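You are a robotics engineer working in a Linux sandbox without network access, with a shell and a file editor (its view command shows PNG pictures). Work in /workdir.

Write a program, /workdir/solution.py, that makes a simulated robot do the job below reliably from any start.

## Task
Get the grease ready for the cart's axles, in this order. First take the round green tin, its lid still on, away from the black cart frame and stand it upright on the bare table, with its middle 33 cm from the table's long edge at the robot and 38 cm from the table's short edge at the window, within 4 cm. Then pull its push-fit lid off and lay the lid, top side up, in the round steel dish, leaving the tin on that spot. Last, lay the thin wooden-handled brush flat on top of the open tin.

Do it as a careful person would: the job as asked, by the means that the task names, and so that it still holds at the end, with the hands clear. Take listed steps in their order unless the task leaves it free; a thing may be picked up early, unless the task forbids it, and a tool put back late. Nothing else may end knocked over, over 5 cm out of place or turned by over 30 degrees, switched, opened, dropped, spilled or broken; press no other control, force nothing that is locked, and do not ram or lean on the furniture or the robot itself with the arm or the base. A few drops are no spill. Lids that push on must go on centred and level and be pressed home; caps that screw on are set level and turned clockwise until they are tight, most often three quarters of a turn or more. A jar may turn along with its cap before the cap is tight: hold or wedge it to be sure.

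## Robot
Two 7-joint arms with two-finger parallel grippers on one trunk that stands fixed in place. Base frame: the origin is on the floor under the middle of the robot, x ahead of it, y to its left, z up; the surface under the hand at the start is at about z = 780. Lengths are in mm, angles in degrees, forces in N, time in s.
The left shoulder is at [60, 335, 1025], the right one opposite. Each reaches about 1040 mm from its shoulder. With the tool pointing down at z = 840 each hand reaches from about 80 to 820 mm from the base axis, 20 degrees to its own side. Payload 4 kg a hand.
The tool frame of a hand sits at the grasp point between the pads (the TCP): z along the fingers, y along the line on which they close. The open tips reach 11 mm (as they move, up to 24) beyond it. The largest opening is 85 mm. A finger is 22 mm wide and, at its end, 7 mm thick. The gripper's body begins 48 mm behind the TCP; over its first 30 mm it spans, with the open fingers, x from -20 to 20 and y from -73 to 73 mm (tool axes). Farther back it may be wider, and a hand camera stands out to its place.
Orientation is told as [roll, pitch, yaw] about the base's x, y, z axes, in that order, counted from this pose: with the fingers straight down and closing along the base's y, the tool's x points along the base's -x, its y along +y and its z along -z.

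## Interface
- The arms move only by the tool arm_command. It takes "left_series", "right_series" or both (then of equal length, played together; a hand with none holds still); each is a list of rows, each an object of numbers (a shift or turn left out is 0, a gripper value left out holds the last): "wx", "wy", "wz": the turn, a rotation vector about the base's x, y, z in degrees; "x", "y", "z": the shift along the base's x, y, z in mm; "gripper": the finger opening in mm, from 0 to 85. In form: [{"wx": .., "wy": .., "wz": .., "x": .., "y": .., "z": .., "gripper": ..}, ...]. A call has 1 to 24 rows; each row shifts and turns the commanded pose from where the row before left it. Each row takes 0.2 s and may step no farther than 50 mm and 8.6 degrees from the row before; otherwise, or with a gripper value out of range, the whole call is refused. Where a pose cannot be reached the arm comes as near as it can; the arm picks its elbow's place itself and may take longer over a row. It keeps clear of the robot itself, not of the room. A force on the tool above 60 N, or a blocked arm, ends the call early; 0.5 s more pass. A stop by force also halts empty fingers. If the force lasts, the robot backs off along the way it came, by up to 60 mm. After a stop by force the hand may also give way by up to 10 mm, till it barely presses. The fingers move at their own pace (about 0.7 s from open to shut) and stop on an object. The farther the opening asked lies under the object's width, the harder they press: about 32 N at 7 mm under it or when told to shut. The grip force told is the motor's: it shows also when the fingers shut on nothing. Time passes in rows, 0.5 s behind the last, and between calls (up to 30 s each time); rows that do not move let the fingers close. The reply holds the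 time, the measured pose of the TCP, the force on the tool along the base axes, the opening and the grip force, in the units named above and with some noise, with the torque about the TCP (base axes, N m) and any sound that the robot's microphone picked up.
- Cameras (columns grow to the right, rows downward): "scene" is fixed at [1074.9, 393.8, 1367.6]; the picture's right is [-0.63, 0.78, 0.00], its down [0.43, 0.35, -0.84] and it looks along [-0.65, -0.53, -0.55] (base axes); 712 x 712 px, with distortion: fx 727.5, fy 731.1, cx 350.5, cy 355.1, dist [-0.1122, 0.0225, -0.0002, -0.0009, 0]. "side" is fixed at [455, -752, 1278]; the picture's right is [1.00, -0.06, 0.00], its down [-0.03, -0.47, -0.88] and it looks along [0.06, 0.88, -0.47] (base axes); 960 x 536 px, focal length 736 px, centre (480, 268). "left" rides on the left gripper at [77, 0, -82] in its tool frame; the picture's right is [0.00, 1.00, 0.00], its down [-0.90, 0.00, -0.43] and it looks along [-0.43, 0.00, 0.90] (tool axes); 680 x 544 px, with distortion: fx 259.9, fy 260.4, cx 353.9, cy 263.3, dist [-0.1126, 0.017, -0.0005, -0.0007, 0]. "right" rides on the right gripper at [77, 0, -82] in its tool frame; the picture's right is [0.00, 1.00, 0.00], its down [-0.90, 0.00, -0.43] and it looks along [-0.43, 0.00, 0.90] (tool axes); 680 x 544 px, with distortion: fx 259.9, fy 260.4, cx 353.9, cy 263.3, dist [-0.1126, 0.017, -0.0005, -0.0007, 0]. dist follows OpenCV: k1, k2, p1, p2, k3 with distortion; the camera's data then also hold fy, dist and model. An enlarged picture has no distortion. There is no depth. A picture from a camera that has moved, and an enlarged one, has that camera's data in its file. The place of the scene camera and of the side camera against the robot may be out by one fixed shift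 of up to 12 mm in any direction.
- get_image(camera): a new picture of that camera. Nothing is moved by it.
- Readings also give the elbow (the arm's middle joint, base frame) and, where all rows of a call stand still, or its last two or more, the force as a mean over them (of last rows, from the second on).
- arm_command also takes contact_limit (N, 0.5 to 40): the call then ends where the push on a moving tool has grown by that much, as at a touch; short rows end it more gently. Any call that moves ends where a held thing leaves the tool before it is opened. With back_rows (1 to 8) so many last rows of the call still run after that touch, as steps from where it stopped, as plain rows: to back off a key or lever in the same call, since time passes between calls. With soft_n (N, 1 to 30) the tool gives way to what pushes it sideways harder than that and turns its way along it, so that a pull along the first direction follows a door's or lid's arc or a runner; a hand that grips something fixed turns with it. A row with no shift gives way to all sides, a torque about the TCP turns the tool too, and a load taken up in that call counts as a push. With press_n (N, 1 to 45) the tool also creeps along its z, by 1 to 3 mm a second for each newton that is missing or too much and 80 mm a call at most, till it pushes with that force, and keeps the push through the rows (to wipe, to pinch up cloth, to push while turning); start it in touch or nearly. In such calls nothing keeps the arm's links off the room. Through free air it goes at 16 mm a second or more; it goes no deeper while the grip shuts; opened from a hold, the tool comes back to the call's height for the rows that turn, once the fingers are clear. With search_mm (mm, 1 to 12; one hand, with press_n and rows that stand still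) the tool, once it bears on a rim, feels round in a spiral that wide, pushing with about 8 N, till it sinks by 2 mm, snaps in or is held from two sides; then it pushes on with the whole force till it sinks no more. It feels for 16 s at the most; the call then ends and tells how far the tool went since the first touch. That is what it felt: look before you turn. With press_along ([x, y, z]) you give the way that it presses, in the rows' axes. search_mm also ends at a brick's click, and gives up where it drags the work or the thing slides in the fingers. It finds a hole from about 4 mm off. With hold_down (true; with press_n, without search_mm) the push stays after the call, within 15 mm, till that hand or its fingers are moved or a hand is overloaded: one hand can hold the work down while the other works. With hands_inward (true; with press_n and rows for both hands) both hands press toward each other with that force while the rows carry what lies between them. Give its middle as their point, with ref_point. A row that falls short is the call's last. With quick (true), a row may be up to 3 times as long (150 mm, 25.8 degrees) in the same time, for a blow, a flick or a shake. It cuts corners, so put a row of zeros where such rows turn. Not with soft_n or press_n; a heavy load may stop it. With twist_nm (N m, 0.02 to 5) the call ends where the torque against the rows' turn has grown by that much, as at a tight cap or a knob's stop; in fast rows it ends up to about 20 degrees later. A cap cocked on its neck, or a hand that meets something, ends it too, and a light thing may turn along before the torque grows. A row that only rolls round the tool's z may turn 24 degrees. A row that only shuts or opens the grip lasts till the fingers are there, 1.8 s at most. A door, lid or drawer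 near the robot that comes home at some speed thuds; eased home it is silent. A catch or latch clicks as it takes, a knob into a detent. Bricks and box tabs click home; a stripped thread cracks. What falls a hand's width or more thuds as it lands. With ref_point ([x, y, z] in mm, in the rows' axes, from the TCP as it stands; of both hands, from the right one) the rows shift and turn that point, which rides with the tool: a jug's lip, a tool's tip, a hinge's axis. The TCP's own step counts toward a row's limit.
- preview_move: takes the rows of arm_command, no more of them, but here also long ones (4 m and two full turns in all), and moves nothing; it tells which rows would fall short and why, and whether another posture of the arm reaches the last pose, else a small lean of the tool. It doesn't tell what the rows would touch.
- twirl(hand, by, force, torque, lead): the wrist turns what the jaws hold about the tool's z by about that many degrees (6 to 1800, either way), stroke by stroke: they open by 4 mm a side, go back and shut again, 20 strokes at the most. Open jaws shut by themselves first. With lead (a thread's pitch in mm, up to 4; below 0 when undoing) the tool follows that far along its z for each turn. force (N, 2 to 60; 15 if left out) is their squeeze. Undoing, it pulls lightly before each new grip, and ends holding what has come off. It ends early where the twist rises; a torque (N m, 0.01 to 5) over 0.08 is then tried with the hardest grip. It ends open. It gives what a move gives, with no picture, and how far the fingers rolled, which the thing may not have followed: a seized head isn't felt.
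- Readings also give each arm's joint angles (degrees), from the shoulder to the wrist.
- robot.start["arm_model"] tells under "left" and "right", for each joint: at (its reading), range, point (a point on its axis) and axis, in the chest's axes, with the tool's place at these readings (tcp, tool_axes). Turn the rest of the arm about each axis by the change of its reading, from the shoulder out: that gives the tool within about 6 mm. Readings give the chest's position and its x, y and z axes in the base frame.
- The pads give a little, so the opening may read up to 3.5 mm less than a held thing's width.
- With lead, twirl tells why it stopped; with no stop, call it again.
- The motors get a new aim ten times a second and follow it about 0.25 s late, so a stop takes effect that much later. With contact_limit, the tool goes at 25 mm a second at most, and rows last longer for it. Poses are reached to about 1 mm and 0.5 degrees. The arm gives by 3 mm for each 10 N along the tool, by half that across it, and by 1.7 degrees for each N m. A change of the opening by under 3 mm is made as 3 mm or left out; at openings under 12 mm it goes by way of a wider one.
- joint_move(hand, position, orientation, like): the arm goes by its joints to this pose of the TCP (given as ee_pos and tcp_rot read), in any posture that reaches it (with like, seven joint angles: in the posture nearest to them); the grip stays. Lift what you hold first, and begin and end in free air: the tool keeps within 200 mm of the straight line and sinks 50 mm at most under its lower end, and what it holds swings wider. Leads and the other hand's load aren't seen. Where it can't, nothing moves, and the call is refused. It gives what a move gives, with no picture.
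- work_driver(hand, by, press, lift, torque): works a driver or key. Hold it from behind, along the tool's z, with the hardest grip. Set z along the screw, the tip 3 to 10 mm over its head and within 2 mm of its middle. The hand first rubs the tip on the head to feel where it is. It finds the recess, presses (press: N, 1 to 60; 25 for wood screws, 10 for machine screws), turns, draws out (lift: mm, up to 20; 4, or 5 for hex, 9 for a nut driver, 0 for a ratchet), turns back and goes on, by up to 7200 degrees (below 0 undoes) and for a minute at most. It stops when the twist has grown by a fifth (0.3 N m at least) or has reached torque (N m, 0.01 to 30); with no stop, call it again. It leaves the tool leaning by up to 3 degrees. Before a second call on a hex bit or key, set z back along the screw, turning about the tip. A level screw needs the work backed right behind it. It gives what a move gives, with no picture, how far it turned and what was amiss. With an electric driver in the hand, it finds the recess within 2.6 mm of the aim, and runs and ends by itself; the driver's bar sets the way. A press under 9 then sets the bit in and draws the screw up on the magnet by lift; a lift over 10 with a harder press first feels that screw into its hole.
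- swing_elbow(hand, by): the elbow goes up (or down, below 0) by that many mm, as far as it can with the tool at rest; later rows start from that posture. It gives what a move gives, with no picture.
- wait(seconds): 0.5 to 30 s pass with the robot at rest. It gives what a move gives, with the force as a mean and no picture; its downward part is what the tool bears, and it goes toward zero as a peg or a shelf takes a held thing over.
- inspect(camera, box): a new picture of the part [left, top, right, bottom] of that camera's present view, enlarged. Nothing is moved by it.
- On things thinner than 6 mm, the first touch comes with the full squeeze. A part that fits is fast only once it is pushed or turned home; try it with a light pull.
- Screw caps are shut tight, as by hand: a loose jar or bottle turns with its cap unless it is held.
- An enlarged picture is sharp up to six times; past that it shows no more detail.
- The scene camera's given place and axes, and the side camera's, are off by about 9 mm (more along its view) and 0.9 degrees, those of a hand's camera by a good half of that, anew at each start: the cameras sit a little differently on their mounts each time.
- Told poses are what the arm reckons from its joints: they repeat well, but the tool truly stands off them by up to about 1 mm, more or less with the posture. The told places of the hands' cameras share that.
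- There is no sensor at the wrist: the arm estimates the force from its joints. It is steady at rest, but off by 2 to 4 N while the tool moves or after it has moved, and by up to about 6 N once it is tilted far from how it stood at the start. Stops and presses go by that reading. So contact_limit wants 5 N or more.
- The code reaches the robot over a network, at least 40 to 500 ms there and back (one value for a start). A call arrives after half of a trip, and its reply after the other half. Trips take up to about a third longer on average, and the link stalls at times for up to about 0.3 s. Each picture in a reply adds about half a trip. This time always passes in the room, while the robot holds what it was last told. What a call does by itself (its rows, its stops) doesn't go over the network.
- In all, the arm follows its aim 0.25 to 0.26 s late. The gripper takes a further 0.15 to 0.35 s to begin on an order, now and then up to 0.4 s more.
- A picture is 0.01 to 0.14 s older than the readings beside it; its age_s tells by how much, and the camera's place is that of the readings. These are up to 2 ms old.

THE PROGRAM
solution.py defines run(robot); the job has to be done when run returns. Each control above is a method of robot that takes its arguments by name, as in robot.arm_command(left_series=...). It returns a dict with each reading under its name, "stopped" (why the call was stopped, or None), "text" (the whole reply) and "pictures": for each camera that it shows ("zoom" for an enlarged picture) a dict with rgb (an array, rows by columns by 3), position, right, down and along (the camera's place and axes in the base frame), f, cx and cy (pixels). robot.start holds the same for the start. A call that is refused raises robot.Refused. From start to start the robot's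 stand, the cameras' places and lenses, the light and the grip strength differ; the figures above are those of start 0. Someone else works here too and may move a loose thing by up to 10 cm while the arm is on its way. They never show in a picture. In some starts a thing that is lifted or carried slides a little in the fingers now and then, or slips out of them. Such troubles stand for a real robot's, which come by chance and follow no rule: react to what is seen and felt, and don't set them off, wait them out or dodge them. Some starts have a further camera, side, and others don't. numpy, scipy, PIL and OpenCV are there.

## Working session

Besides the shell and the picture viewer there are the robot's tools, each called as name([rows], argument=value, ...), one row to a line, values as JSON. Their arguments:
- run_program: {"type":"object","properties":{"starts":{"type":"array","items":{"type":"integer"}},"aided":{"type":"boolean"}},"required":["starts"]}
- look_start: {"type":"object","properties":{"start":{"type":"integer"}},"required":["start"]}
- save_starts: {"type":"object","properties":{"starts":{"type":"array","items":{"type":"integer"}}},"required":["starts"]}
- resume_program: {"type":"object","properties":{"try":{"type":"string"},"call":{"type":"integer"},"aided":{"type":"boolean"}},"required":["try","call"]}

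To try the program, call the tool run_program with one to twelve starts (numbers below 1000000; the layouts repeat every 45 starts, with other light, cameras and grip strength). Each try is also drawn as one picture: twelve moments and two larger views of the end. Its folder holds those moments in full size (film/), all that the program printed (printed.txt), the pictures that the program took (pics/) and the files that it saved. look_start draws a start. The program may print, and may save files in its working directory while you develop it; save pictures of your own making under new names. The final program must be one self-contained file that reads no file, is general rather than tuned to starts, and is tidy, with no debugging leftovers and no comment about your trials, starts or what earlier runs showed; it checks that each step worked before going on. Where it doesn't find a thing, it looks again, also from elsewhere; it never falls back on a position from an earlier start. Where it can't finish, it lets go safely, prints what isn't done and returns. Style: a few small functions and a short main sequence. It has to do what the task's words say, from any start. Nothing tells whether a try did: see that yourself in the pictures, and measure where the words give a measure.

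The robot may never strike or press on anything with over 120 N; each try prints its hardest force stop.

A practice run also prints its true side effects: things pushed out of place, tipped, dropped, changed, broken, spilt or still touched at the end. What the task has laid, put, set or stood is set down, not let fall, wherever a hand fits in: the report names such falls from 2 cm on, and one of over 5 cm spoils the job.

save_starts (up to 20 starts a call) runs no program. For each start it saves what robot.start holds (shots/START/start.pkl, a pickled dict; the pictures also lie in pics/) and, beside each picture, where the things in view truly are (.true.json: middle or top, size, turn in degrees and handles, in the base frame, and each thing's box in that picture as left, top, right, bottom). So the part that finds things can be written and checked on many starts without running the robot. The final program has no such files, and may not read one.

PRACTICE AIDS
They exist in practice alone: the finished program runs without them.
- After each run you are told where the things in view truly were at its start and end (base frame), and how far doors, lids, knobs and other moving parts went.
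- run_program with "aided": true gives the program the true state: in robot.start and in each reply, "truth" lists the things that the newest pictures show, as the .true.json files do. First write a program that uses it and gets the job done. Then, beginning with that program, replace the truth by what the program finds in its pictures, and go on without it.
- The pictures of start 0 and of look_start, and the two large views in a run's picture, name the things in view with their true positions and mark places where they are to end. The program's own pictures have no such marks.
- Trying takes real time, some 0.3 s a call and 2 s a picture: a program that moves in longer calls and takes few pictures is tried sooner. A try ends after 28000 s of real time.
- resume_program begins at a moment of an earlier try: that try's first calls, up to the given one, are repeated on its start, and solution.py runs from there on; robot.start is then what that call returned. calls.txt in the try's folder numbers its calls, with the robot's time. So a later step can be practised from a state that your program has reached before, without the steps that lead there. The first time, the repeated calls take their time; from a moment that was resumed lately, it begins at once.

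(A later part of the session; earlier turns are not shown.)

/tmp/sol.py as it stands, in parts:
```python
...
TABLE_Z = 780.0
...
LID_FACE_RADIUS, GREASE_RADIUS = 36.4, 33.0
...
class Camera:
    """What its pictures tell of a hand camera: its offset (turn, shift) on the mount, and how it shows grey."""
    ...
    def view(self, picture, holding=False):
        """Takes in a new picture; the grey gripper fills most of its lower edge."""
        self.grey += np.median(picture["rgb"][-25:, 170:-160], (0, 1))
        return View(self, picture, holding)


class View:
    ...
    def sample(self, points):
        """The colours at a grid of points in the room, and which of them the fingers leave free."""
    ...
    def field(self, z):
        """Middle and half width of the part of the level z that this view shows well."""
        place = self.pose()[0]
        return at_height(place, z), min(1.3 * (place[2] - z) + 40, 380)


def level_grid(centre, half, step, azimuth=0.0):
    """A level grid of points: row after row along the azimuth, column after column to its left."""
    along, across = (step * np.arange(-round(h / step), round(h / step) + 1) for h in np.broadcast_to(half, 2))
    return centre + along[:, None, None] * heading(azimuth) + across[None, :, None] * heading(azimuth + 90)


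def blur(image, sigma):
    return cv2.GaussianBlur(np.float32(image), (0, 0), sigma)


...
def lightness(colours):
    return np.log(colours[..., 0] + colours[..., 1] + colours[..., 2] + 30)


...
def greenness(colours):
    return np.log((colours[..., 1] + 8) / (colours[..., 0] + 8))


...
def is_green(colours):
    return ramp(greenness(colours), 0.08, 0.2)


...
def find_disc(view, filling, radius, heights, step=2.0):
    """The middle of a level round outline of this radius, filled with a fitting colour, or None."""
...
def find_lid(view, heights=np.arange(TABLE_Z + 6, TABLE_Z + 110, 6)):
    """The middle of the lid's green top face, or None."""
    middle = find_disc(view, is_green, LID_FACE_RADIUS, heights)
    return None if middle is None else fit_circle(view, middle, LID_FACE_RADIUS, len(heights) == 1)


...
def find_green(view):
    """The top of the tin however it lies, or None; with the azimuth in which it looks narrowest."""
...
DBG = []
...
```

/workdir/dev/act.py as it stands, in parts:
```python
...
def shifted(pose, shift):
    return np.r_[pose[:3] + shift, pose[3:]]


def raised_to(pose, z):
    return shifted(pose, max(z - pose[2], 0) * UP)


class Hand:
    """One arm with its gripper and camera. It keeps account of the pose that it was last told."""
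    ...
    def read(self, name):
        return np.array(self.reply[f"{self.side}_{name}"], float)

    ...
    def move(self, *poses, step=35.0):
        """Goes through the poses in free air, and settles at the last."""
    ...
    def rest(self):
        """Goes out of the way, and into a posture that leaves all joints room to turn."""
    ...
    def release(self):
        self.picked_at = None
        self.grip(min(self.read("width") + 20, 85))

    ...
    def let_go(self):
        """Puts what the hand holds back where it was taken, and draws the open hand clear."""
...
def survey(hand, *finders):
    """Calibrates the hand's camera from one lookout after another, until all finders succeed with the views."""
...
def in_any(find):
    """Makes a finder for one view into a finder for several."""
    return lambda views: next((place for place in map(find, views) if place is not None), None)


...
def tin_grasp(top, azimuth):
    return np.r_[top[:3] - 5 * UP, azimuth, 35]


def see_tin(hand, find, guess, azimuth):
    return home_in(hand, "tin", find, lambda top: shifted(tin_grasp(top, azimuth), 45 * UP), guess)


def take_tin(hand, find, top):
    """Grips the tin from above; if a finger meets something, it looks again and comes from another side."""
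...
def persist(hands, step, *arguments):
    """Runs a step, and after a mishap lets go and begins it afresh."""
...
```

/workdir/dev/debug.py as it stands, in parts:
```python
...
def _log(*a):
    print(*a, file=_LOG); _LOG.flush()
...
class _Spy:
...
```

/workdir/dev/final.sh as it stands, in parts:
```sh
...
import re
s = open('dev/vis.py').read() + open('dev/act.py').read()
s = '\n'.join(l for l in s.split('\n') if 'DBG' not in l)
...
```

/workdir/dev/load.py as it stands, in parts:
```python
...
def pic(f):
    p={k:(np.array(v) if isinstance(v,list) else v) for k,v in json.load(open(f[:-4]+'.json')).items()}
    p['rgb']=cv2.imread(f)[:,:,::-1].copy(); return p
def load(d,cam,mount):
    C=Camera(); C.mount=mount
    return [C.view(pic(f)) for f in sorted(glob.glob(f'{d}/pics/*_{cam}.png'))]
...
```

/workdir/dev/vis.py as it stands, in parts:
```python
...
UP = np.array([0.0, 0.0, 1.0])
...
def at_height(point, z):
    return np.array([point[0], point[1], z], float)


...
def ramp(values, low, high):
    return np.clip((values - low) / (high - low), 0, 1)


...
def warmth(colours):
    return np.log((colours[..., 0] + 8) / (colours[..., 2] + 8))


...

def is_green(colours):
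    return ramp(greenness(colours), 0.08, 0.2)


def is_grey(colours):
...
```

View /tmp/m.png

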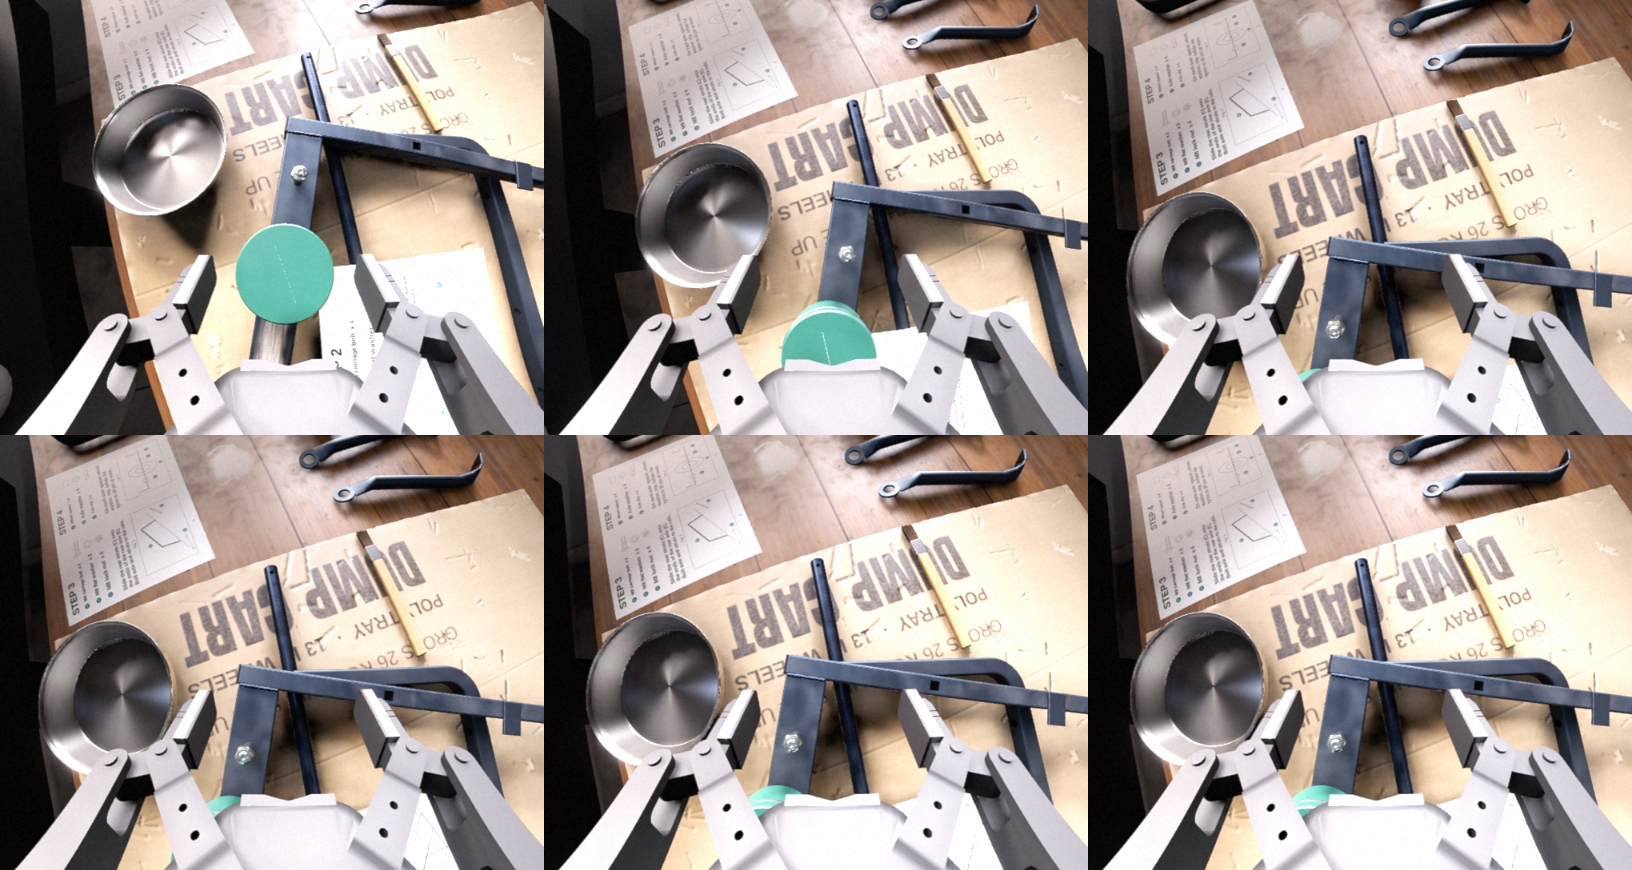

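```bash
cd /workdir/dev; export OMP_NUM_THREADS=1 OPENBLAS_NUM_THREADS=1; cat > t_1510.py <<'E'
from load import *
d='../runs/026_start1510'
V=load(d,'right',np.zeros(6))
fs=sorted(glob.glob(f'{d}/pics/*_right.png'))
ims=[]
for f,v in list(zip(fs,V))[5:10]:
    DBG.clear()
    print(f[-13:], v.camera.grey/v.camera.grey.mean(), find_green(v), find_lid(v), DBG)
    grid = level_grid(*v.field(TABLE_Z + 43), 1.0)
    c,free=v.sample(grid)
    m=blur(is_green(c)*free,2)
    im=np.vstack([np.clip(c,0,255)[...,::-1], np.dstack([m*255]*3)]).astype(np.uint8)
    ims.append(cv2.resize(im,(400,800)))
cv2.imwrite('/tmp/m.png',np.hstack(ims))
E
timeout 200 python3 t_1510.py
```

```text
026_right.png [1.01371231 0.98524337 1.00104432] [ 531.53296045 -290.15634572  858.5         -56.03003029] [ 522.31706208 -292.75047709  854.91322984] [np.float64(0.9671694040298462)]
040_right.png [1.01371231 0.98524337 1.00104432] [ 525.52906742 -278.60981025  858.5        -106.67230618] None [np.float64(0.5290009379386902)]
042_right.png [1.01371231 0.98524337 1.00104432] [ 606.01263538 -195.37870036  858.5        -136.14964789] None [np.float64(0.0009136269368903401)]
044_right.png [1.01371231 0.98524337 1.00104432] [ 604.76693419 -197.39566613  858.5        -149.65815709] None [np.float64(0.004679686249354762)]
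046_right.png [1.01371231 0.98524337 1.00104432] [ 603.98995734 -198.82783065  858.5        -168.92114783] None [np.float64(0.0019671116293949863)]
```

View /tmp/m.png

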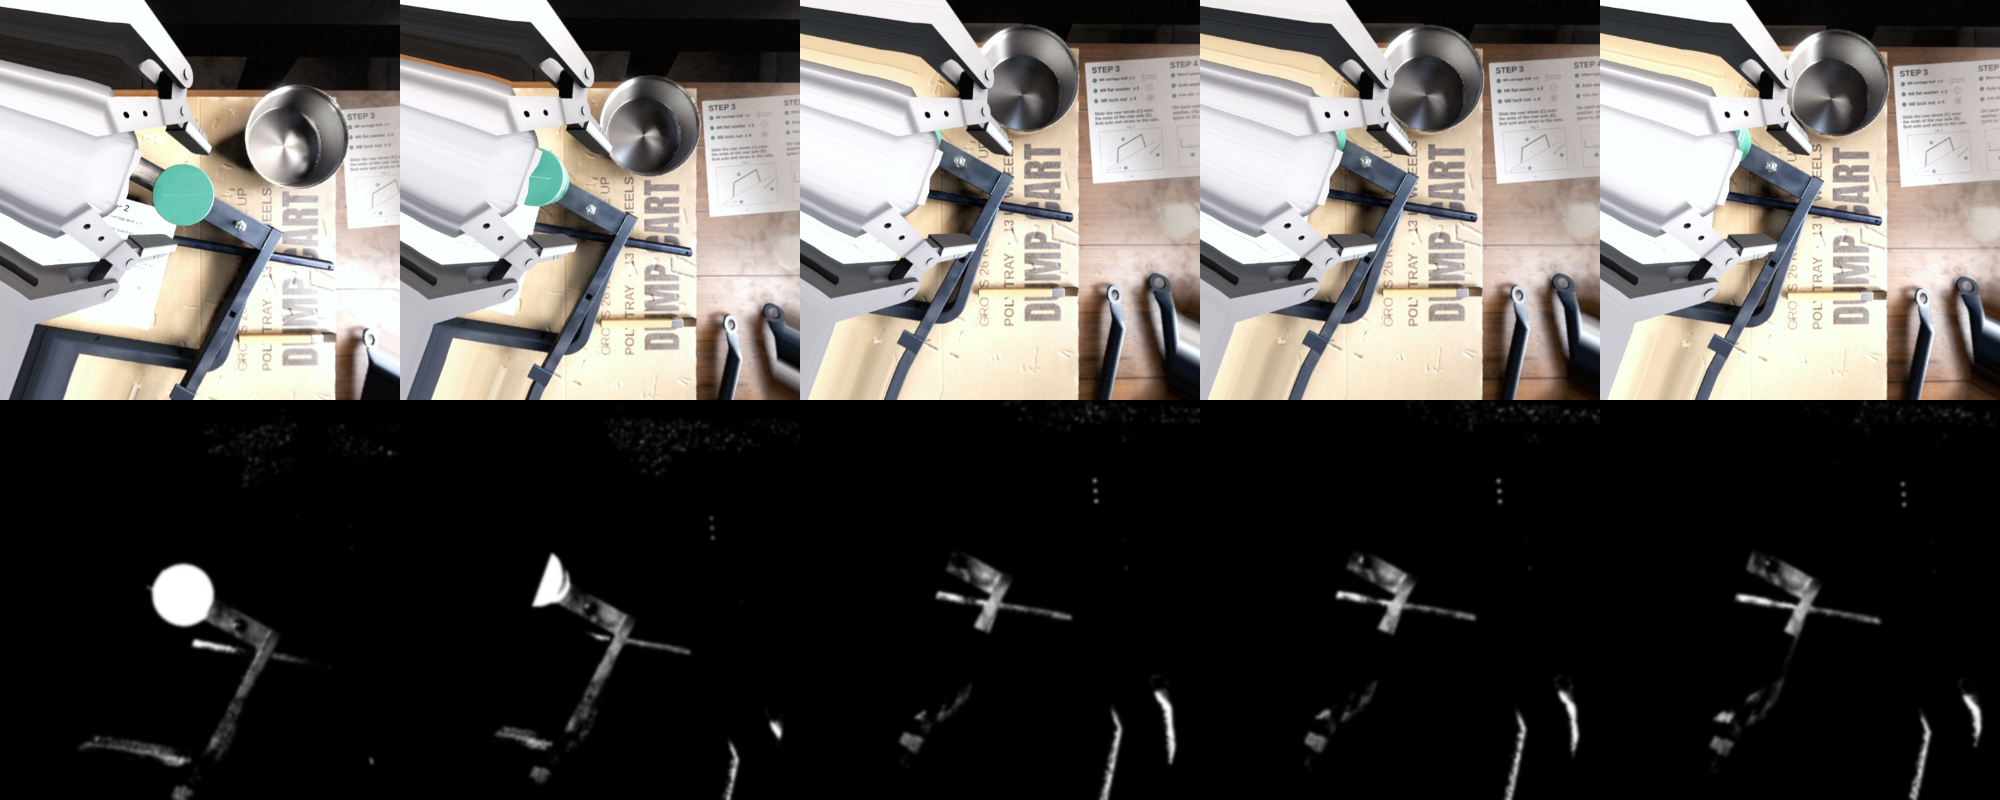

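```bash
cd /workdir/dev; export OMP_NUM_THREADS=1 OPENBLAS_NUM_THREADS=1; ls ../runs | tr '\n' ' '; cat t_all2.py; cat > t_col.py <<'E'
from load import *
import sys
rows=[]
for d in sorted(glob.glob('../runs/*')):
    fs=sorted(glob.glob(f'{d}/pics/*_right.png'))[:8]
    if len(fs)<6: continue
    C=Camera(); V=[C.view(pic(f)) for f in fs]
    res=[]; fr=[]
    for v in V[1:]:
        p=find_disc(v,is_green,LID_FACE_RADIUS,np.arange(TABLE_Z+36,TABLE_Z+100,12),3.0)
        if p is not None:
            c,free=v.sample(level_grid(p,22,2.0))
            c=c[free]
            if len(c)>50: res.append([np.median(greenness(c)),np.median(np.log((c[:,1]+8)/(c[:,2]+8))),np.median(lightness(c))])
    if res:
        r=np.array(res); print(d[8:], len(r), 'G/R',r[:,0].min().round(2),r[:,0].max().round(2),'G/B',r[:,1].min().round(2),r[:,1].max().round(2),'L',r[:,2].min().round(2),r[:,2].max().round(2),flush=True)
E
timeout 550 python3 t_col.py
```

```text
004_start0 005_start0 006_start0 007_start0 008_start0 008_start1 008_start10 008_start12 008_start14 008_start15 008_start16 008_start2 008_start3 008_start4 008_start7 008_start8 009_start3 010_start3 010_start5 010_start6 010_start9 011_start11 011_start13 011_start5 011_start6 012_start0 012_start10 012_start13 012_start16 012_start17 012_start18 013_start0 013_start11 013_start13 013_start19 013_start5 014_start19 014_start20 014_start21 014_start22 014_start23 014_start24 015_start20 016_start20 017_start20 017_start23 017_start25 017_start27 018_start25 019_start25 020_start27 021_start27 022_start27 023_start27 024_start27 025_start101 025_start102 025_start103 025_start104 025_start105 026_start1106 026_start1207 026_start1308 026_start1409 026_start1510 from load import *
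import sys,vis
from multiprocessing import Pool
cv2.setNumThreads(1)
np.set_printoptions(precision=1,suppress=True,linewidth=220,floatmode='fixed')
what=sys.argv[1]
M=pickle.load(open('dev/mounts.pkl','rb'))
def items(d):
    if os.path.exists(d+'/log.txt'):
        R=logged(d); t0=[T['tin'] for _,_,T in R if 'tin' in T]
        if not t0: return
        for n,v,T in R:
            T.setdefault('dish',t0[0]+(-83,159,0,0)); yield v,T
    else:
        for cam in ('left','right'):
            for f,v in zip(sorted(glob.glob(f'{d}/pics/*_{cam}.png')),load(d,cam,M[d,cam])):
                v.file=f; yield v,{'tin':tr(d,'grease tin'),'tin lid':tr(d,'grease tin lid'),'dish':tr(d,'steel parts dish')}
def job(d):
    out=[]
    for v,T in items(d):
        DBG.clear()
        if what=='dish': p=find_dish(v); t=at_height(T['dish'],830)
        if what=='lid':
            p=find_lid(v); t=T['tin lid'][:3]+(0,0,4.5) if 'tin lid' in T else None
            if v.holding: continue
        if what=='open':
            p=find_open_tin(v); t=None
            if 'tin' in T and ('tin lid' not in T or apart(T['tin'],T['tin lid'])>50): t=T['tin'][:3]+(0,0,16)
        vis_=0; dist=0
        if t is not None:
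            r={'dish':74,'lid':37,'open':33}[what]
            vis_=v.sample(t+r*heading(np.arange(0,360,10.))[None])[1].mean(); c=v.pose()[0]; dist=apart(c,t)/(c[2]-t[2])
        ok=p is not None and t is not None and apart(p,t)<30
        out.append((v.file,float(DBG[-1]),ok,p is not None,vis_,dist,(p-t) if ok else p))
    return out
dirs=[d for g in sys.argv[2:] for d in sorted(glob.glob('runs/'+g))]
R=sum(Pool(2).map(job,dirs),[])
good=[r for r in R if r[4]>0.85 and r[5]<0.8]
print(what,'well visible',len(good),'found',sum(r[2] for r in good),'scores',np.percentile([r[1] for r in good],[0,5,25,50])*100)
for r in good:
    if not r[2] or r[1]<0.6: print('  weak',r[0][5:],'%.2f vis %.2f slant %.2f'%(r[1],r[4],r[5]),r[6])
E=np.array([r[6] for r in good if r[2] and r[5]<0.5]); print(' err mean',E.mean(0),'max',np.abs(E).max(0))
for r in good:
    if r[2] and r[5]<0.5 and (abs(r[6][2])>3 or np.hypot(*r[6][:2])>2.5): print("  off",r[0][5:],"%.2f vis %.2f slant %.2f"%(r[1],r[4],r[5]),r[6])
fp=[r for r in R if r[3] and not r[2]]; print(' false',len(fp),'of',len(R),'; best score where unseen',np.sort([r[1] for r in R if r[4]<0.3 or r[5]>2])[-5:]*100)
for r in fp[:12]: print('  false',r[0][5:],'%.2f vis %.2f slant %.2f'%(r[1],r[4],r[5]),r[6])
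006_start0 4 G/R 0.26 0.64 G/B 0.11 0.16 L 5.17 5.86
009_start3 6 G/R 0.6 0.73 G/B 0.07 0.16 L 5.14 5.32
010_start3 6 G/R 0.6 0.74 G/B 0.07 0.16 L 5.14 5.32
010_start5 6 G/R 0.62 0.76 G/B 0.11 0.13 L 5.59 5.96
010_start6 6 G/R 0.39 0.73 G/B 0.0 0.11 L 4.87 5.66
010_start9 6 G/R 0.57 0.73 G/B 0.12 0.15 L 5.18 5.61
011_start11 6 G/R 0.53 0.79 G/B 0.1 0.17 L 5.02 5.3
011_start13 6 G/R 0.61 0.74 G/B 0.11 0.13 L 5.54 5.81
011_start5 6 G/R 0.61 0.74 G/B 0.11 0.13 L 5.52 5.92
011_start6 6 G/R 0.39 0.72 G/B -0.0 0.1 L 4.96 5.62
013_start0 6 G/R 0.62 0.7 G/B 0.14 0.16 L 5.8 5.9
013_start11 6 G/R 0.52 0.79 G/B 0.1 0.17 L 5.02 5.32
013_start13 6 G/R 0.62 0.75 G/B 0.11 0.13 L 5.54 5.82
013_start19 6 G/R 0.56 0.72 G/B 0.13 0.16 L 5.65 5.84
013_start5 6 G/R 0.61 0.75 G/B 0.1 0.13 L 5.52 5.96
014_start19 6 G/R 0.56 0.72 G/B 0.14 0.16 L 5.65 5.84
014_start20 6 G/R 0.72 0.82 G/B 0.16 0.18 L 5.38 5.59
014_start21 6 G/R 0.54 0.72 G/B 0.1 0.13 L 5.44 6.05
014_start22 6 G/R 0.46 0.71 G/B -0.02 0.09 L 5.01 5.54
014_start23 6 G/R 0.57 0.73 G/B 0.08 0.24 L 4.69 5.33
014_start24 6 G/R 0.56 0.72 G/B 0.1 0.12 L 5.75 6.06
017_start20 6 G/R 0.75 0.82 G/B 0.17 0.18 L 5.33 5.56
017_start23 6 G/R 0.58 0.74 G/B 0.08 0.24 L 4.69 5.3
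017_start25 6 G/R 0.72 0.9 G/B 0.1 0.18 L 4.76 4.88
017_start27 6 G/R 0.43 0.63 G/B 0.14 0.16 L 5.44 5.84
020_start27 2 G/R 0.38 0.54 G/B 0.15 0.18 L 5.68 5.69
022_start27 5 G/R 0.62 0.63 G/B 0.17 0.18 L 5.34 5.57
023_start27 7 G/R 0.52 0.59 G/B 0.17 0.18 L 5.59 5.7
024_start27 4 G/R 0.58 0.59 G/B 0.16 0.16 L 5.59 5.74
025_start101 6 G/R 0.55 0.76 G/B 0.07 0.1 L 5.46 5.61
025_start102 6 G/R 0.52 0.76 G/B 0.09 0.11 L 5.62 5.96
025_start103 6 G/R 0.62 0.83 G/B 0.04 0.13 L 4.9 5.55
025_start104 6 G/R 0.58 0.74 G/B 0.06 0.1 L 5.25 5.63
025_start105 6 G/R 0.54 0.74 G/B 0.08 0.15 L 5.29 5.87
026_start1106 6 G/R 0.47 0.72 G/B -0.02 0.11 L 5.11 5.97
026_start1207 6 G/R 0.63 0.73 G/B 0.12 0.21 L 4.89 5.47
026_start1308 6 G/R 0.61 0.74 G/B 0.13 0.14 L 5.63 6.01
026_start1409 6 G/R 0.51 0.73 G/B 0.02 0.11 L 5.13 5.5
026_start1510 4 G/R 0.58 0.64 G/B 0.09 0.1 L 6.2 6.31
```

```bash
cd /workdir; export OMP_NUM_THREADS=1 OPENBLAS_NUM_THREADS=1; python3 - <<'E'
import re
s=open('dev/vis.py').read()
s=s.replace('''def is_green(colours):
    return ramp(greenness(colours), 0.08, 0.2)
''','''def is_green(colours):
    """Green has to outweigh red and to match blue: black paint may have a blue sheen."""
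    return ramp(greenness(colours), 0.08, 0.2) * ramp(greenness(colours) + warmth(colours), -0.16, -0.06)
''')
open('dev/vis.py','w').write(s)
E
cd dev; cat > t_green.py <<'E'
from load import *
from multiprocessing import Pool
import vis
cv2.setNumThreads(1)
def job(d):
    fs=sorted(glob.glob(f'{d}/pics/*_right.png'))[:9]
    if len(fs)<6: return ''
    C=Camera(); V=[C.view(pic(f)) for f in fs]
    out=[]
    for f,v in list(zip(fs,V))[1:]:
        grid = level_grid(*v.field(TABLE_Z + 43), 1.0)
        c,free=v.sample(grid)
        r=[]
        for g in (ramp(greenness(c),0.08,0.2), is_green(c)):
            green = cv2.morphologyEx(np.uint8(blur(g * free, 2) > 0.5), cv2.MORPH_CLOSE, np.ones((35, 35)))
            count, blobs, sizes, _ = cv2.connectedComponentsWithStats(green)
            s=sorted(sizes[1:,-1],reverse=True)+[0,0]
            r.append('%d/%d'%tuple(s[:2]))
        out.append('>'.join(r))
    return d[8:]+' '+' '.join(out)
ds=[d for d in sorted(glob.glob('../runs/*')) if d[8:11] in ('013','014','017','025','026')]
for l in Pool(2).imap(job,ds): print(l)
E
timeout 500 python3 t_green.py
```

```text
013_start0 6718/1013>5752/9 6142/1775>0/0 6917/5026>6903/9 11961/85>5721/0 12576/126>6542/0 12286/116>6644/0 12250/109>6842/0 3676/1541>3676/0
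013_start11 14343/1207>5467/17 13522/4610>372/31 23102/1184>5989/40 25170/2853>5756/307 22647/0>6594/0 3725/1540>3725/35 3759/1589>3759/20 3122/978>2948/0
013_start13 3402/768>3401/56 19919/2289>2923/201 21778/89>6114/52 10432/8844>6041/106 19493/0>7042/0 4019/1624>4019/42 4032/1676>4032/42 2419/634>1338/0
013_start19 8319/534>5922/19 13819/1327>463/22 19967/73>6559/38 9082/5479>6394/72 11133/4442>7696/122 4385/1090>4385/22 4395/1191>4395/38 688/460>688/0
013_start5 9314/1165>5900/14 15442/2323>0/0 23104/106>7020/17 22268/109>6136/0 19651/0>7388/0 4231/1593>4231/40 4288/1626>4288/41 1362/1043>1337/0
014_start19 8650/516>6015/17 14240/1372>622/35 18228/87>6575/49 9261/5686>6532/89 14596/1438>7706/118 4392/1150>4392/22 4397/1166>4397/25 709/472>709/0
014_start20 9529/906>5868/17 13288/1642>0/0 18355/8>6712/8 16306/3377>5976/4 16849/2577>6973/0 6024/789>3884/84 6091/802>3902/101 10710/2618>0/0
014_start21 12820/4993>5610/21 6745/2222>6/0 14684/458>6407/48 13183/1175>5862/110 13390/867>6685/0 3786/1695>3786/34 3819/2345>3819/43 3086/693>1757/0
014_start22 15196/5504>5471/28 29943/4051>1591/51 28554/1071>5859/1 32092/2913>6250/150 26696/0>6717/0 3854/3264>3854/35 3882/1938>3882/21 4197/821>2837/0
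014_start23 3440/1355>3440/89 27432/2224>2851/1679 23918/15>6172/15 22704/190>6279/59 23673/8>7016/8 4103/1797>4103/78 4128/2246>4128/64 1652/1008>1637/2
014_start24 10509/653>5838/14 15998/2166>223/0 22683/390>6300/3 20481/902>6252/10 16605/3133>7375/3 4187/1743>4187/34 4235/1815>4235/32 2526/808>1266/0
017_start20 9624/888>5868/18 13477/1655>5/0 18329/15>6695/15 16282/3372>5974/4 16934/2494>7009/0 3993/1612>3993/35 4011/1680>4011/37 4595/630>3509/0
017_start23 3549/1259>3548/104 25196/2250>2899/1452 24365/15>6145/15 22437/157>6283/105 22999/4>7052/4 4106/1514>4106/75 4110/1875>4110/78 1575/1003>1569/2
017_start25 10515/2735>5655/748 25382/2132>362/106 26396/819>6704/605 27871/64>5727/83 24000/159>6527/4 22152/130>6673/0 21415/821>6708/0 3699/2744>3699/0
017_start27 5029/0>5029/0 1825/151>1822/0 5316/0>5135/0 5287/4>5287/4 6291/0>5907/0 3385/97>3385/0 3411/86>3411/0 455/107>455/0
025_start101 14966/3515>5310/47 12428/3089>501/79 22213/900>6131/74 24164/2793>5534/965 21366/0>6378/0 3643/1390>3643/37 3698/1425>3698/35 1935/712>951/0
025_start102 11509/3537>5382/8 23910/2532>1478/97 24471/814>5756/13 23182/2239>6120/27 21868/0>6719/6 3820/2266>3820/257 3868/3105>3868/273 2528/714>1425/0
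025_start103 4379/1296>3750/46 30388/2187>3173/28 24606/183>5967/21 28233/1018>6109/56 24116/0>6901/0 3937/1889>3937/0 3968/1986>3968/0 3498/840>2155/0
025_start104 12206/1413>5502/47 21308/3380>272/0 24901/309>5951/11 27813/1712>5670/12 23868/4>6574/2 3775/1665>3775/35 3794/2966>3794/21 3922/796>2603/0
025_start105 10153/726>5603/48 16052/1303>347/60 22690/43>6604/43 24457/258>5686/4 22749/0>6696/0 3811/1447>3811/0 3833/1437>3833/0 3463/920>3311/0
026_start1106 15395/2621>5405/4 22495/1214>151/31 28285/1751>6125/187 30285/4026>5644/71 24883/6>6411/0 3663/1238>3663/0 3688/1166>3688/0 3715/918>3561/0
026_start1207 11634/612>5693/22 19513/2613>279/123 24546/136>6069/45 26099/1575>5994/21 22901/0>7009/35 3928/1611>3928/124 3953/1676>3953/211 3005/715>1857/0
026_start1308 3306/845>3305/19 13111/1951>2736/424 13610/1742>6104/23 9081/3107>5841/50 13155/2478>6643/30 3755/1425>3755/264 3828/1518>3828/500 1237/755>1186/0
026_start1409 12776/1225>5491/21 28307/2817>365/0 26553/45>5842/44 29425/761>5689/31 25688/0>6689/0 3787/1648>3787/50 3823/1930>3823/37 4060/837>2713/0
026_start1510 6274/930>5332/0 4982/1508>0/0 6538/2298>6465/6 7763/129>5418/0 8617/248>6137/0 2875/2686>2447/0 3879/944>0/0 5070/845>11/1
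```

```bash
cd /workdir; export OMP_NUM_THREADS=1 OPENBLAS_NUM_THREADS=1; cat dev/drop.py dev/drop_tin.py dev/drop_cfg.py dev/build.sh dev/final.sh dev/lg.sh dev/short.sh; PYTHONPATH=dev timeout 500 python3 dev/t_all2.py lid '014_*' '017_*' 2>&1 | tail -30; sh dev/build.sh
```

```text
def _drops(robot):
    left, right = Hand(robot, "left"), Hand(robot, "right")
    left.pose[3] = left.pose[3] % 360 + 360; right.pose[3] %= 360
    left.camera.mount[:], right.camera.mount[:] = MOUNTS
    spot = np.array([657, 145, 817.])
    known = SimpleNamespace(spot=spot, tin=spot, dish=np.array([440, -130, 830.]), lid_is_loose=True)
    left.picked_at = lid_grasp(spot)
    right.rest()
    real_lay = lay_lid
    for place in PLACES:
        _log('0 DROP', place)
        pose = lid_grasp(np.array(place, float), *left.picked_at[3:])
        left.travel(pose)
        left.release()
        left.let_go(); left.rest()
        if place is not PLACES[-1]:
            globals()['lay_lid'] = lambda *a: None
        else:
            globals()['lay_lid'] = real_lay
        persist([left, right], move_lid, left, right, known)
        if not left.holds():
            _log('0 already in dish'); break
        left.move(raised_to(left.pose, 880))
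def run(robot):
    try: _drops(_Spy(robot))
    except Mishap as e: print('FAILED', e)


def _drops(robot):
    left, right = Hand(robot, "left"), Hand(robot, "right")
    right.pose[3] = (right.pose[3] + 90) % 360 - 90
    left.camera.mount[:], right.camera.mount[:] = MOUNTS
    spot = np.array([660, 240, 817.]); top = np.array([523, -189, 863.2])
    known = SimpleNamespace(spot=spot, tin=np.array([600, 180, 870.]), tin_may_lie=True)
    right.rest()
    for s in DISTS:
        _log('0 DROP', s)
        if s:
            with suppress(Mishap):
                take_tin(right, find_lid, see_tin(right, find_lid, spot, 70))
                a = tin_grasp(top + 42 * UP, 70); way = (spot - top) * (1, 1, 0); way /= np.linalg.norm(way)
                right.move(raised_to(right.pose, 900), shifted(a, s * way))
            known.tin = at_height(right.pose + 50 * np.r_[way, 0, 0], 870)
            right.release(); right.let_go(); right.rest()
        persist([right], fetch_tin, right, known)
        print('ok', s)
def run(robot):
    try: _drops(_Spy(robot))
    except (Mishap, ValueError) as e: print('FAILED', e)

MOUNTS = [ -0.1,  -0. ,  -0.2,   0.3, -10.3,   3.7], [ 0.3, -0.1, -0.1, -1.4,  2.7, -9.4]
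DISTS = [0]
cd /workdir; cat dev/vis.py dev/act.py dev/debug.py > solution.py
cd /workdir
python - <<'PY'
import re
s = open('dev/vis.py').read() + open('dev/act.py').read()
s = '\n'.join(l for l in s.split('\n') if 'DBG' not in l)
s = re.sub(r'\n{4,}', '\n\n\n', s).rstrip() + '\n'
open('solution.py', 'w').write(s)
import ast, collections
names = collections.Counter(re.findall(r'[A-Za-z_]\w*', s))
t = ast.parse(s)
defined = [n.name for n in ast.walk(t) if isinstance(n, (ast.FunctionDef, ast.ClassDef))] + re.findall(r'\b[A-Z][A-Z_]{2,}\b', s)
print('unused', sorted({n for n in defined if names[n] < 2}), 'long', [i + 1 for i, l in enumerate(s.split('\n')) if len(l) > 120], 'lines', s.count('\n'))
PY
# usage: lg.sh dir from to
sed -E "${J:-s/ J \[[^]]*\]//}" runs/$1/log.txt | sed -E 's/stopped in row ([0-9]+) \([a-z]+ hand\): the force on the tool changed.*/TOUCH\1/; s/ +/ /g; s/\[ /[/g; s/\.0([],])/\1/g' | awk -v a=$2 -v b=$3 '{ if ($1 ~ /^[0-9]+$/) n=$1; if (n>=a && n<=b) print }' | cut -c1-${4:-170}
sed -E 's/ J \[[^]]*\]//; s/ F \[[^]]*\]//; s/\.0([],])/\1/g; s/stopped in row ([0-9]+) \([a-z]+ hand\): the force on the tool changed.*/TOUCH\1/; s/ +/ /g; s/get_image //' runs/$1/log.txt | sed -E "s/($2) \[[^]]*\] y[-0-9]+ t[0-9]+ ?//g" | awk '/DROP/ || /^[0-9]+ (left|right)/ || /find_/ || /feel/ || /heard/ || /stopped/' | cut -c1-130
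Traceback (most recent call last):
  File "/workdir/dev/t_all2.py", line 1, in <module>
    from load import *
  File "/workdir/dev/load.py", line 1, in <module>
    import glob,json,cv2,numpy as np,pickle,os
ModuleNotFoundError: No module named 'cv2'
```

run_program(starts=[1510], aided=true)

```text
start 1510: the program ran to its end; ended at 181 s after 95 calls; force stops 0; side effects: none; picture: runs/027_start1510/film.png
truly, at the start (base frame, mm): grease tin middle [523.0, -289.0, 844.0], turned 90.0 degrees; assembly table right end top [660.0, 140.0, 780.0], turned 90.0 degrees; grease brush middle [770.0, -119.0, 792.0], turned 90.0 degrees; grease tin lid middle [523.0, -289.0, 859.0], turned 90.0 degrees; lock nut middle [563.0, -218.0, 849.0], turned 90.0 degrees; wheel fitting sheet middle [465.0, 135.0, 780.0], its own corners [[583.0, 1.0, 780.0], [563.0, 284.0, 780.0], [347.0, 269.0, 780.0], [367.0, -14.0, 780.0]], 100% lying open; steel parts dish middle [440.0, -130.0, 809.0], turned 90.0 degrees; lock nut middle [383.0, -542.0, 849.0], turned 90.0 degrees; instruction leaflet middle [616.0, -468.0, 797.0], its own corners [[681.0, -634.0, 790.0], [757.0, -361.0, 788.0], [551.0, -302.0, 806.0], [475.0, -576.0, 801.0]], 100% lying open; rear axle assembly middle [668.0, -471.0, 798.0], turned 80.0 degrees; tow handle middle [812.0, 400.0, 793.0], turned 90.0 degrees
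truly, at the end (base frame, mm): grease tin middle [661.0, 143.0, 798.0], turned 90.0 degrees; assembly table right end top [660.0, 140.0, 780.0], turned 90.0 degrees; grease brush middle [660.0, 145.0, 819.0], turned 111.0 degrees; lock nut middle [563.0, -218.0, 849.0], turned 90.0 degrees; tow handle middle [812.0, 400.0, 793.0], turned 90.0 degrees; instruction leaflet middle [616.0, -468.0, 797.0], its own corners [[681.0, -634.0, 790.0], [757.0, -361.0, 788.0], [551.0, -302.0, 806.0], [475.0, -576.0, 801.0]], 100% lying open; rear axle assembly middle [668.0, -471.0, 798.0], turned 80.0 degrees; grease tin lid middle [440.0, -134.0, 807.0], turned 79.0 degrees; steel parts dish middle [440.0, -130.0, 809.0], turned 90.0 degrees; lock nut middle [383.0, -542.0, 849.0], turned 90.0 degrees; wheel fitting sheet middle [465.0, 135.0, 780.0], its own corners [[583.0, 1.0, 780.0], [563.0, 284.0, 780.0], [347.0, 269.0, 780.0], [367.0, -14.0, 780.0]], 100% lying open; rubber mallet middle [950.0, 245.0, 809.0], turned -177.0 degrees; cart chassis middle [773.0, -549.0, 857.0], turned 90.0 degrees; flattened carton middle [718.0, -665.0, 784.0], turned 90.0 degrees; left rear strut middle [874.0, 119.0, 785.0], turned 123.0 degrees
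Trying again: the left arm stopped in row 6 (left hand): the held thing left the tool; the commanded pose is now the measured one
```

```bash
cd /workdir; export OMP_NUM_THREADS=1 OPENBLAS_NUM_THREADS=1; sh dev/short.sh 027_start1510 'dish' | tail -75; timeout 500 python3 dev/t_all2.py lid '014_*' '017_*' 2>&1 | tail -30
```

```text
2 left tin [523, -289, 844] y90 t0 brush [770, -119, 792] y90 t0 tin lid [523, -289, 859] y90 t0 
4 left tin [523, -289, 844] y90 t0 brush [770, -119, 792] y90 t0 tin lid [523, -289, 859] y90 t0 
6 left tin [523, -289, 844] y90 t0 brush [770, -119, 792] y90 t0 tin lid [523, -289, 859] y90 t0 
8 left tin [523, -289, 844] y90 t0 brush [770, -119, 792] y90 t0 tin lid [523, -289, 859] y90 t0 
 find_spot [660. 142. 817.] ['0.95', '0.94'] 0.7s
 find_brush None ['0.14'] 1.7s
 find_brush [ 767.8 -118.9 791. 87.5] ['0.69'] 1.7s
11 right tin [523, -289, 844] y90 t0 brush [770, -119, 792] y90 t0 tin lid [523, -289, 859] y90 t0 
13 right tin [523, -289, 844] y90 t0 brush [770, -119, 792] y90 t0 tin lid [523, -289, 859] y90 t0 
15 right tin [523, -289, 844] y90 t0 brush [770, -119, 792] y90 t0 tin lid [523, -289, 859] y90 t0 
17 right tin [523, -289, 844] y90 t0 brush [770, -119, 792] y90 t0 tin lid [523, -289, 859] y90 t0 
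 find_lid [ 522.5 -289. 860.4] ['0.96'] 0.9s
 find_dish [ 438.2 -131.4 830. ] ['0.87'] 0.2s
20 right tin [523, -289, 844] y90 t0 brush [770, -119, 792] y90 t0 tin lid [523, -289, 859] y90 t0 
 find_lid [ 522.3 -289.7 861.5] ['0.96'] 0.7s
22 t45 R 10 feel [ 522.1 -289.7 855.8] [ -0.1 35. -109.7] w 85.1 0.1
25 t55 R 16 feel [661. 142.5 811.1] [ -0.1 35. -109.9] w 74.5 28.1 TOUCH14
28 right tin [661, 143, 798] y90 t0 brush [770, -119, 792] y90 t0 tin lid [661, 143, 813] y90 t0 
 find_lid [661. 143.1 815.5] ['0.99'] 0.5s
30 right tin [661, 143, 798] y90 t0 brush [770, -119, 792] y90 t0 tin lid [661, 143, 813] y90 t0 
 find_lid [660.8 143.3 816.7] ['0.99'] 0.1s
32 t64 R 9 feel [639.5 86. 801.2] [ 0. 65. -110.3] w 85.1 0.1
33 right tin [661, 143, 798] y90 t0 brush [770, -119, 792] y90 t0 tin lid [661, 143, 813] y90 t0 
38 t74 L 7 feel [662.3 147.6 821.7] [ -0.3 -15. -109.9] w 85.1 0.1
45 t81 L 1 [661.4 148.5 832.7] [ -0.2 -15. -109.9] w 74.5 28.5 heard: pop
45 t81 R 1 [655. 129.3 796.6] [ 0. 65.9 -110. ] w 69.9 28.3 heard: pop
53 left tin [661, 143, 798] y90 t0 brush [770, -119, 792] y90 t0 tin lid [423, -171, 876] y88 t2 
 find_dish [ 439.5 -134.2 830. ] ['0.78'] 0.1s
54 t100 L 6 [ 440.8 -129.9 857.4] [ -0.1 -15. -109.9] w 59.3 0.1 stopped in row 6 (left hand): the held thing left the tool; the c
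66 left tin [661, 143, 798] y90 t0 brush [770, -119, 792] y90 t0 tin lid [440, -134, 807] y79 t0 
 find_lid None ['0.00'] 0.3s
68 left tin [661, 143, 798] y90 t0 brush [770, -119, 792] y90 t0 tin lid [440, -134, 807] y79 t0 
 find_lid None ['0.00'] 0.6s
70 left tin [661, 143, 798] y90 t0 brush [770, -119, 792] y90 t0 tin lid [440, -134, 807] y79 t0 
 find_lid [ 439.8 -132.8 811. ] ['0.95'] 0.8s
72 left tin [661, 143, 798] y90 t0 brush [770, -119, 792] y90 t0 tin lid [440, -134, 807] y79 t0 
 find_lid [ 440.9 -133.4 811.8] ['0.98'] 0.4s
73 left tin [661, 143, 798] y90 t0 brush [770, -119, 792] y90 t0 tin lid [440, -134, 807] y79 t0 
 find_lid [ 440.9 -133.4 812. ] ['0.98'] 0.4s
 find_dish [ 442.3 -136.5 826. ] ['0.86'] 0.1s
75 left tin [661, 143, 798] y90 t0 brush [770, -119, 792] y90 t0 tin lid [440, -134, 807] y79 t0 
 find_open_tin [660.8 143.1 814. ] ['0.99'] 0.1s
77 left tin [661, 143, 798] y90 t0 brush [770, -119, 792] y90 t0 tin lid [440, -134, 807] y79 t0 
 find_brush [ 768.7 -117.9 791. 89.5] ['0.69'] 1.0s
80 t151 L 23 feel [ 767.1 -109.4 811.2] [ 0. 45.2 99.6] w 46.4 0.1 TOUCH20
86 left tin [661, 143, 798] y90 t0 brush [628, 231, 844] y110 t1 tin lid [440, -134, 807] y79 t0 
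 find_open_tin [659.5 145.6 814. ] ['0.84'] 0.1s
88 t167 L 22 feel [657. 154.1 841. ] [ -0.3 44.8 109.9] w 14.1 28.6 TOUCH16
93 left tin [661, 143, 798] y90 t0 brush [660, 145, 819] y111 t0 tin lid [440, -134, 807] y79 t0 
 find_brush [657.6 146.8 823. 109.5] ['0.84'] 1.1s
lid well visible 79 found 79 scores [90.5 94.2 96.0 97.0]
 err mean [-0.1 -0.4 -0.6] max [2.3 3.0 4.5]
  off 014_start19/pics/019_right.png 0.97 vis 1.00 slant 0.33 [ 0.3 -2.1 -3.1]
  off 014_start20/pics/095_right.png 0.98 vis 1.00 slant 0.40 [-1.4 -3.0  3.5]
  off 014_start22/pics/022_right.png 0.93 vis 1.00 slant 0.45 [-0.6 -2.2  3.2]
  off 014_start23/pics/022_right.png 0.96 vis 1.00 slant 0.41 [-1.0 -2.6  3.5]
  off 014_start24/pics/019_right.png 0.95 vis 1.00 slant 0.34 [-1.8 -2.5 -3.8]
  off 014_start24/pics/022_right.png 0.95 vis 1.00 slant 0.30 [-1.1  0.2 -3.6]
  off 017_start25/pics/014_right.png 0.96 vis 1.00 slant 0.33 [-1.6  0.7  3.2]
  off 017_start27/pics/014_right.png 0.97 vis 0.94 slant 0.29 [ 0.5 -0.0 -4.3]
  off 017_start27/pics/022_right.png 0.96 vis 1.00 slant 0.45 [-0.1  1.3 -4.5]
 false 1 of 182 ; best score where unseen [25.0 54.6 60.1 61.3 63.7]
  false 014_start20/pics/113_right.png 0.90 vis 0.86 slant 1.24 [648.3  75.7 846.2]
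```

View /workdir/runs/027_start1510/film.png

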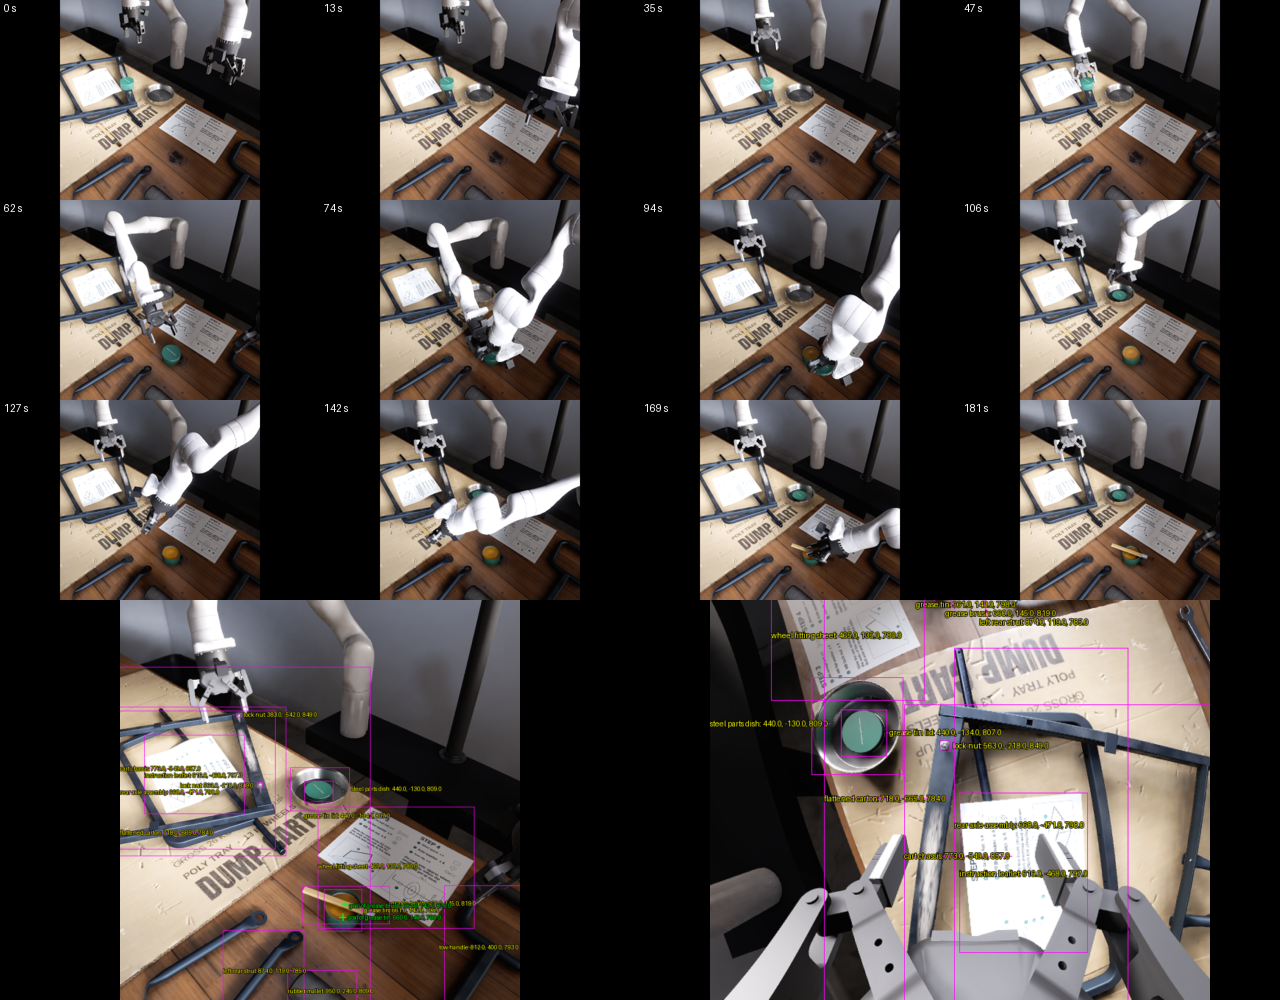

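```bash
cd /workdir; cat > dev/drop_tin2.py <<'E'


def _drops(robot):
    left, right = Hand(robot, "left"), Hand(robot, "right")
    spot, brush = survey(left, find_spot, in_any(find_brush))
    tin, dish = survey(right, in_any(find_lid), in_any(find_dish))
    known = SimpleNamespace(spot=spot, tin=tin, dish=dish, tin_may_lie=False, lid_is_loose=False)
    top = see_tin(right, find_lid, tin, 70)
    for s in DISTS:
        _log('0 DROP', s)
        with suppress(Mishap):
            take_tin(right, find_lid, see_tin(right, find_lid, known.tin, 70))
            way = (spot - top) * (1, 1, 0); way /= np.linalg.norm(way)
            a = tin_grasp(top + (42 if s else 12) * UP, 70)
            right.move(raised_to(right.pose, a[2]), shifted(a, s * way))
        known.tin, known.tin_may_lie = at_height(right.pose + 50 * np.r_[way, 0, 0], 870), True
        right.release(); right.let_go(); right.rest()
        persist([right], fetch_tin, right, known)
        known.tin = spot
        print('ok', s)
def run(robot):
    try: _drops(_Spy(robot))
    except (Mishap, ValueError) as e: print('FAILED', e)
E
cat dev/vis.py dev/act.py dev/debug.py dev/drop_tin2.py > solution.py; echo "DISTS=[0,45,110]" >> solution.py
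```

```text
(no output)
```

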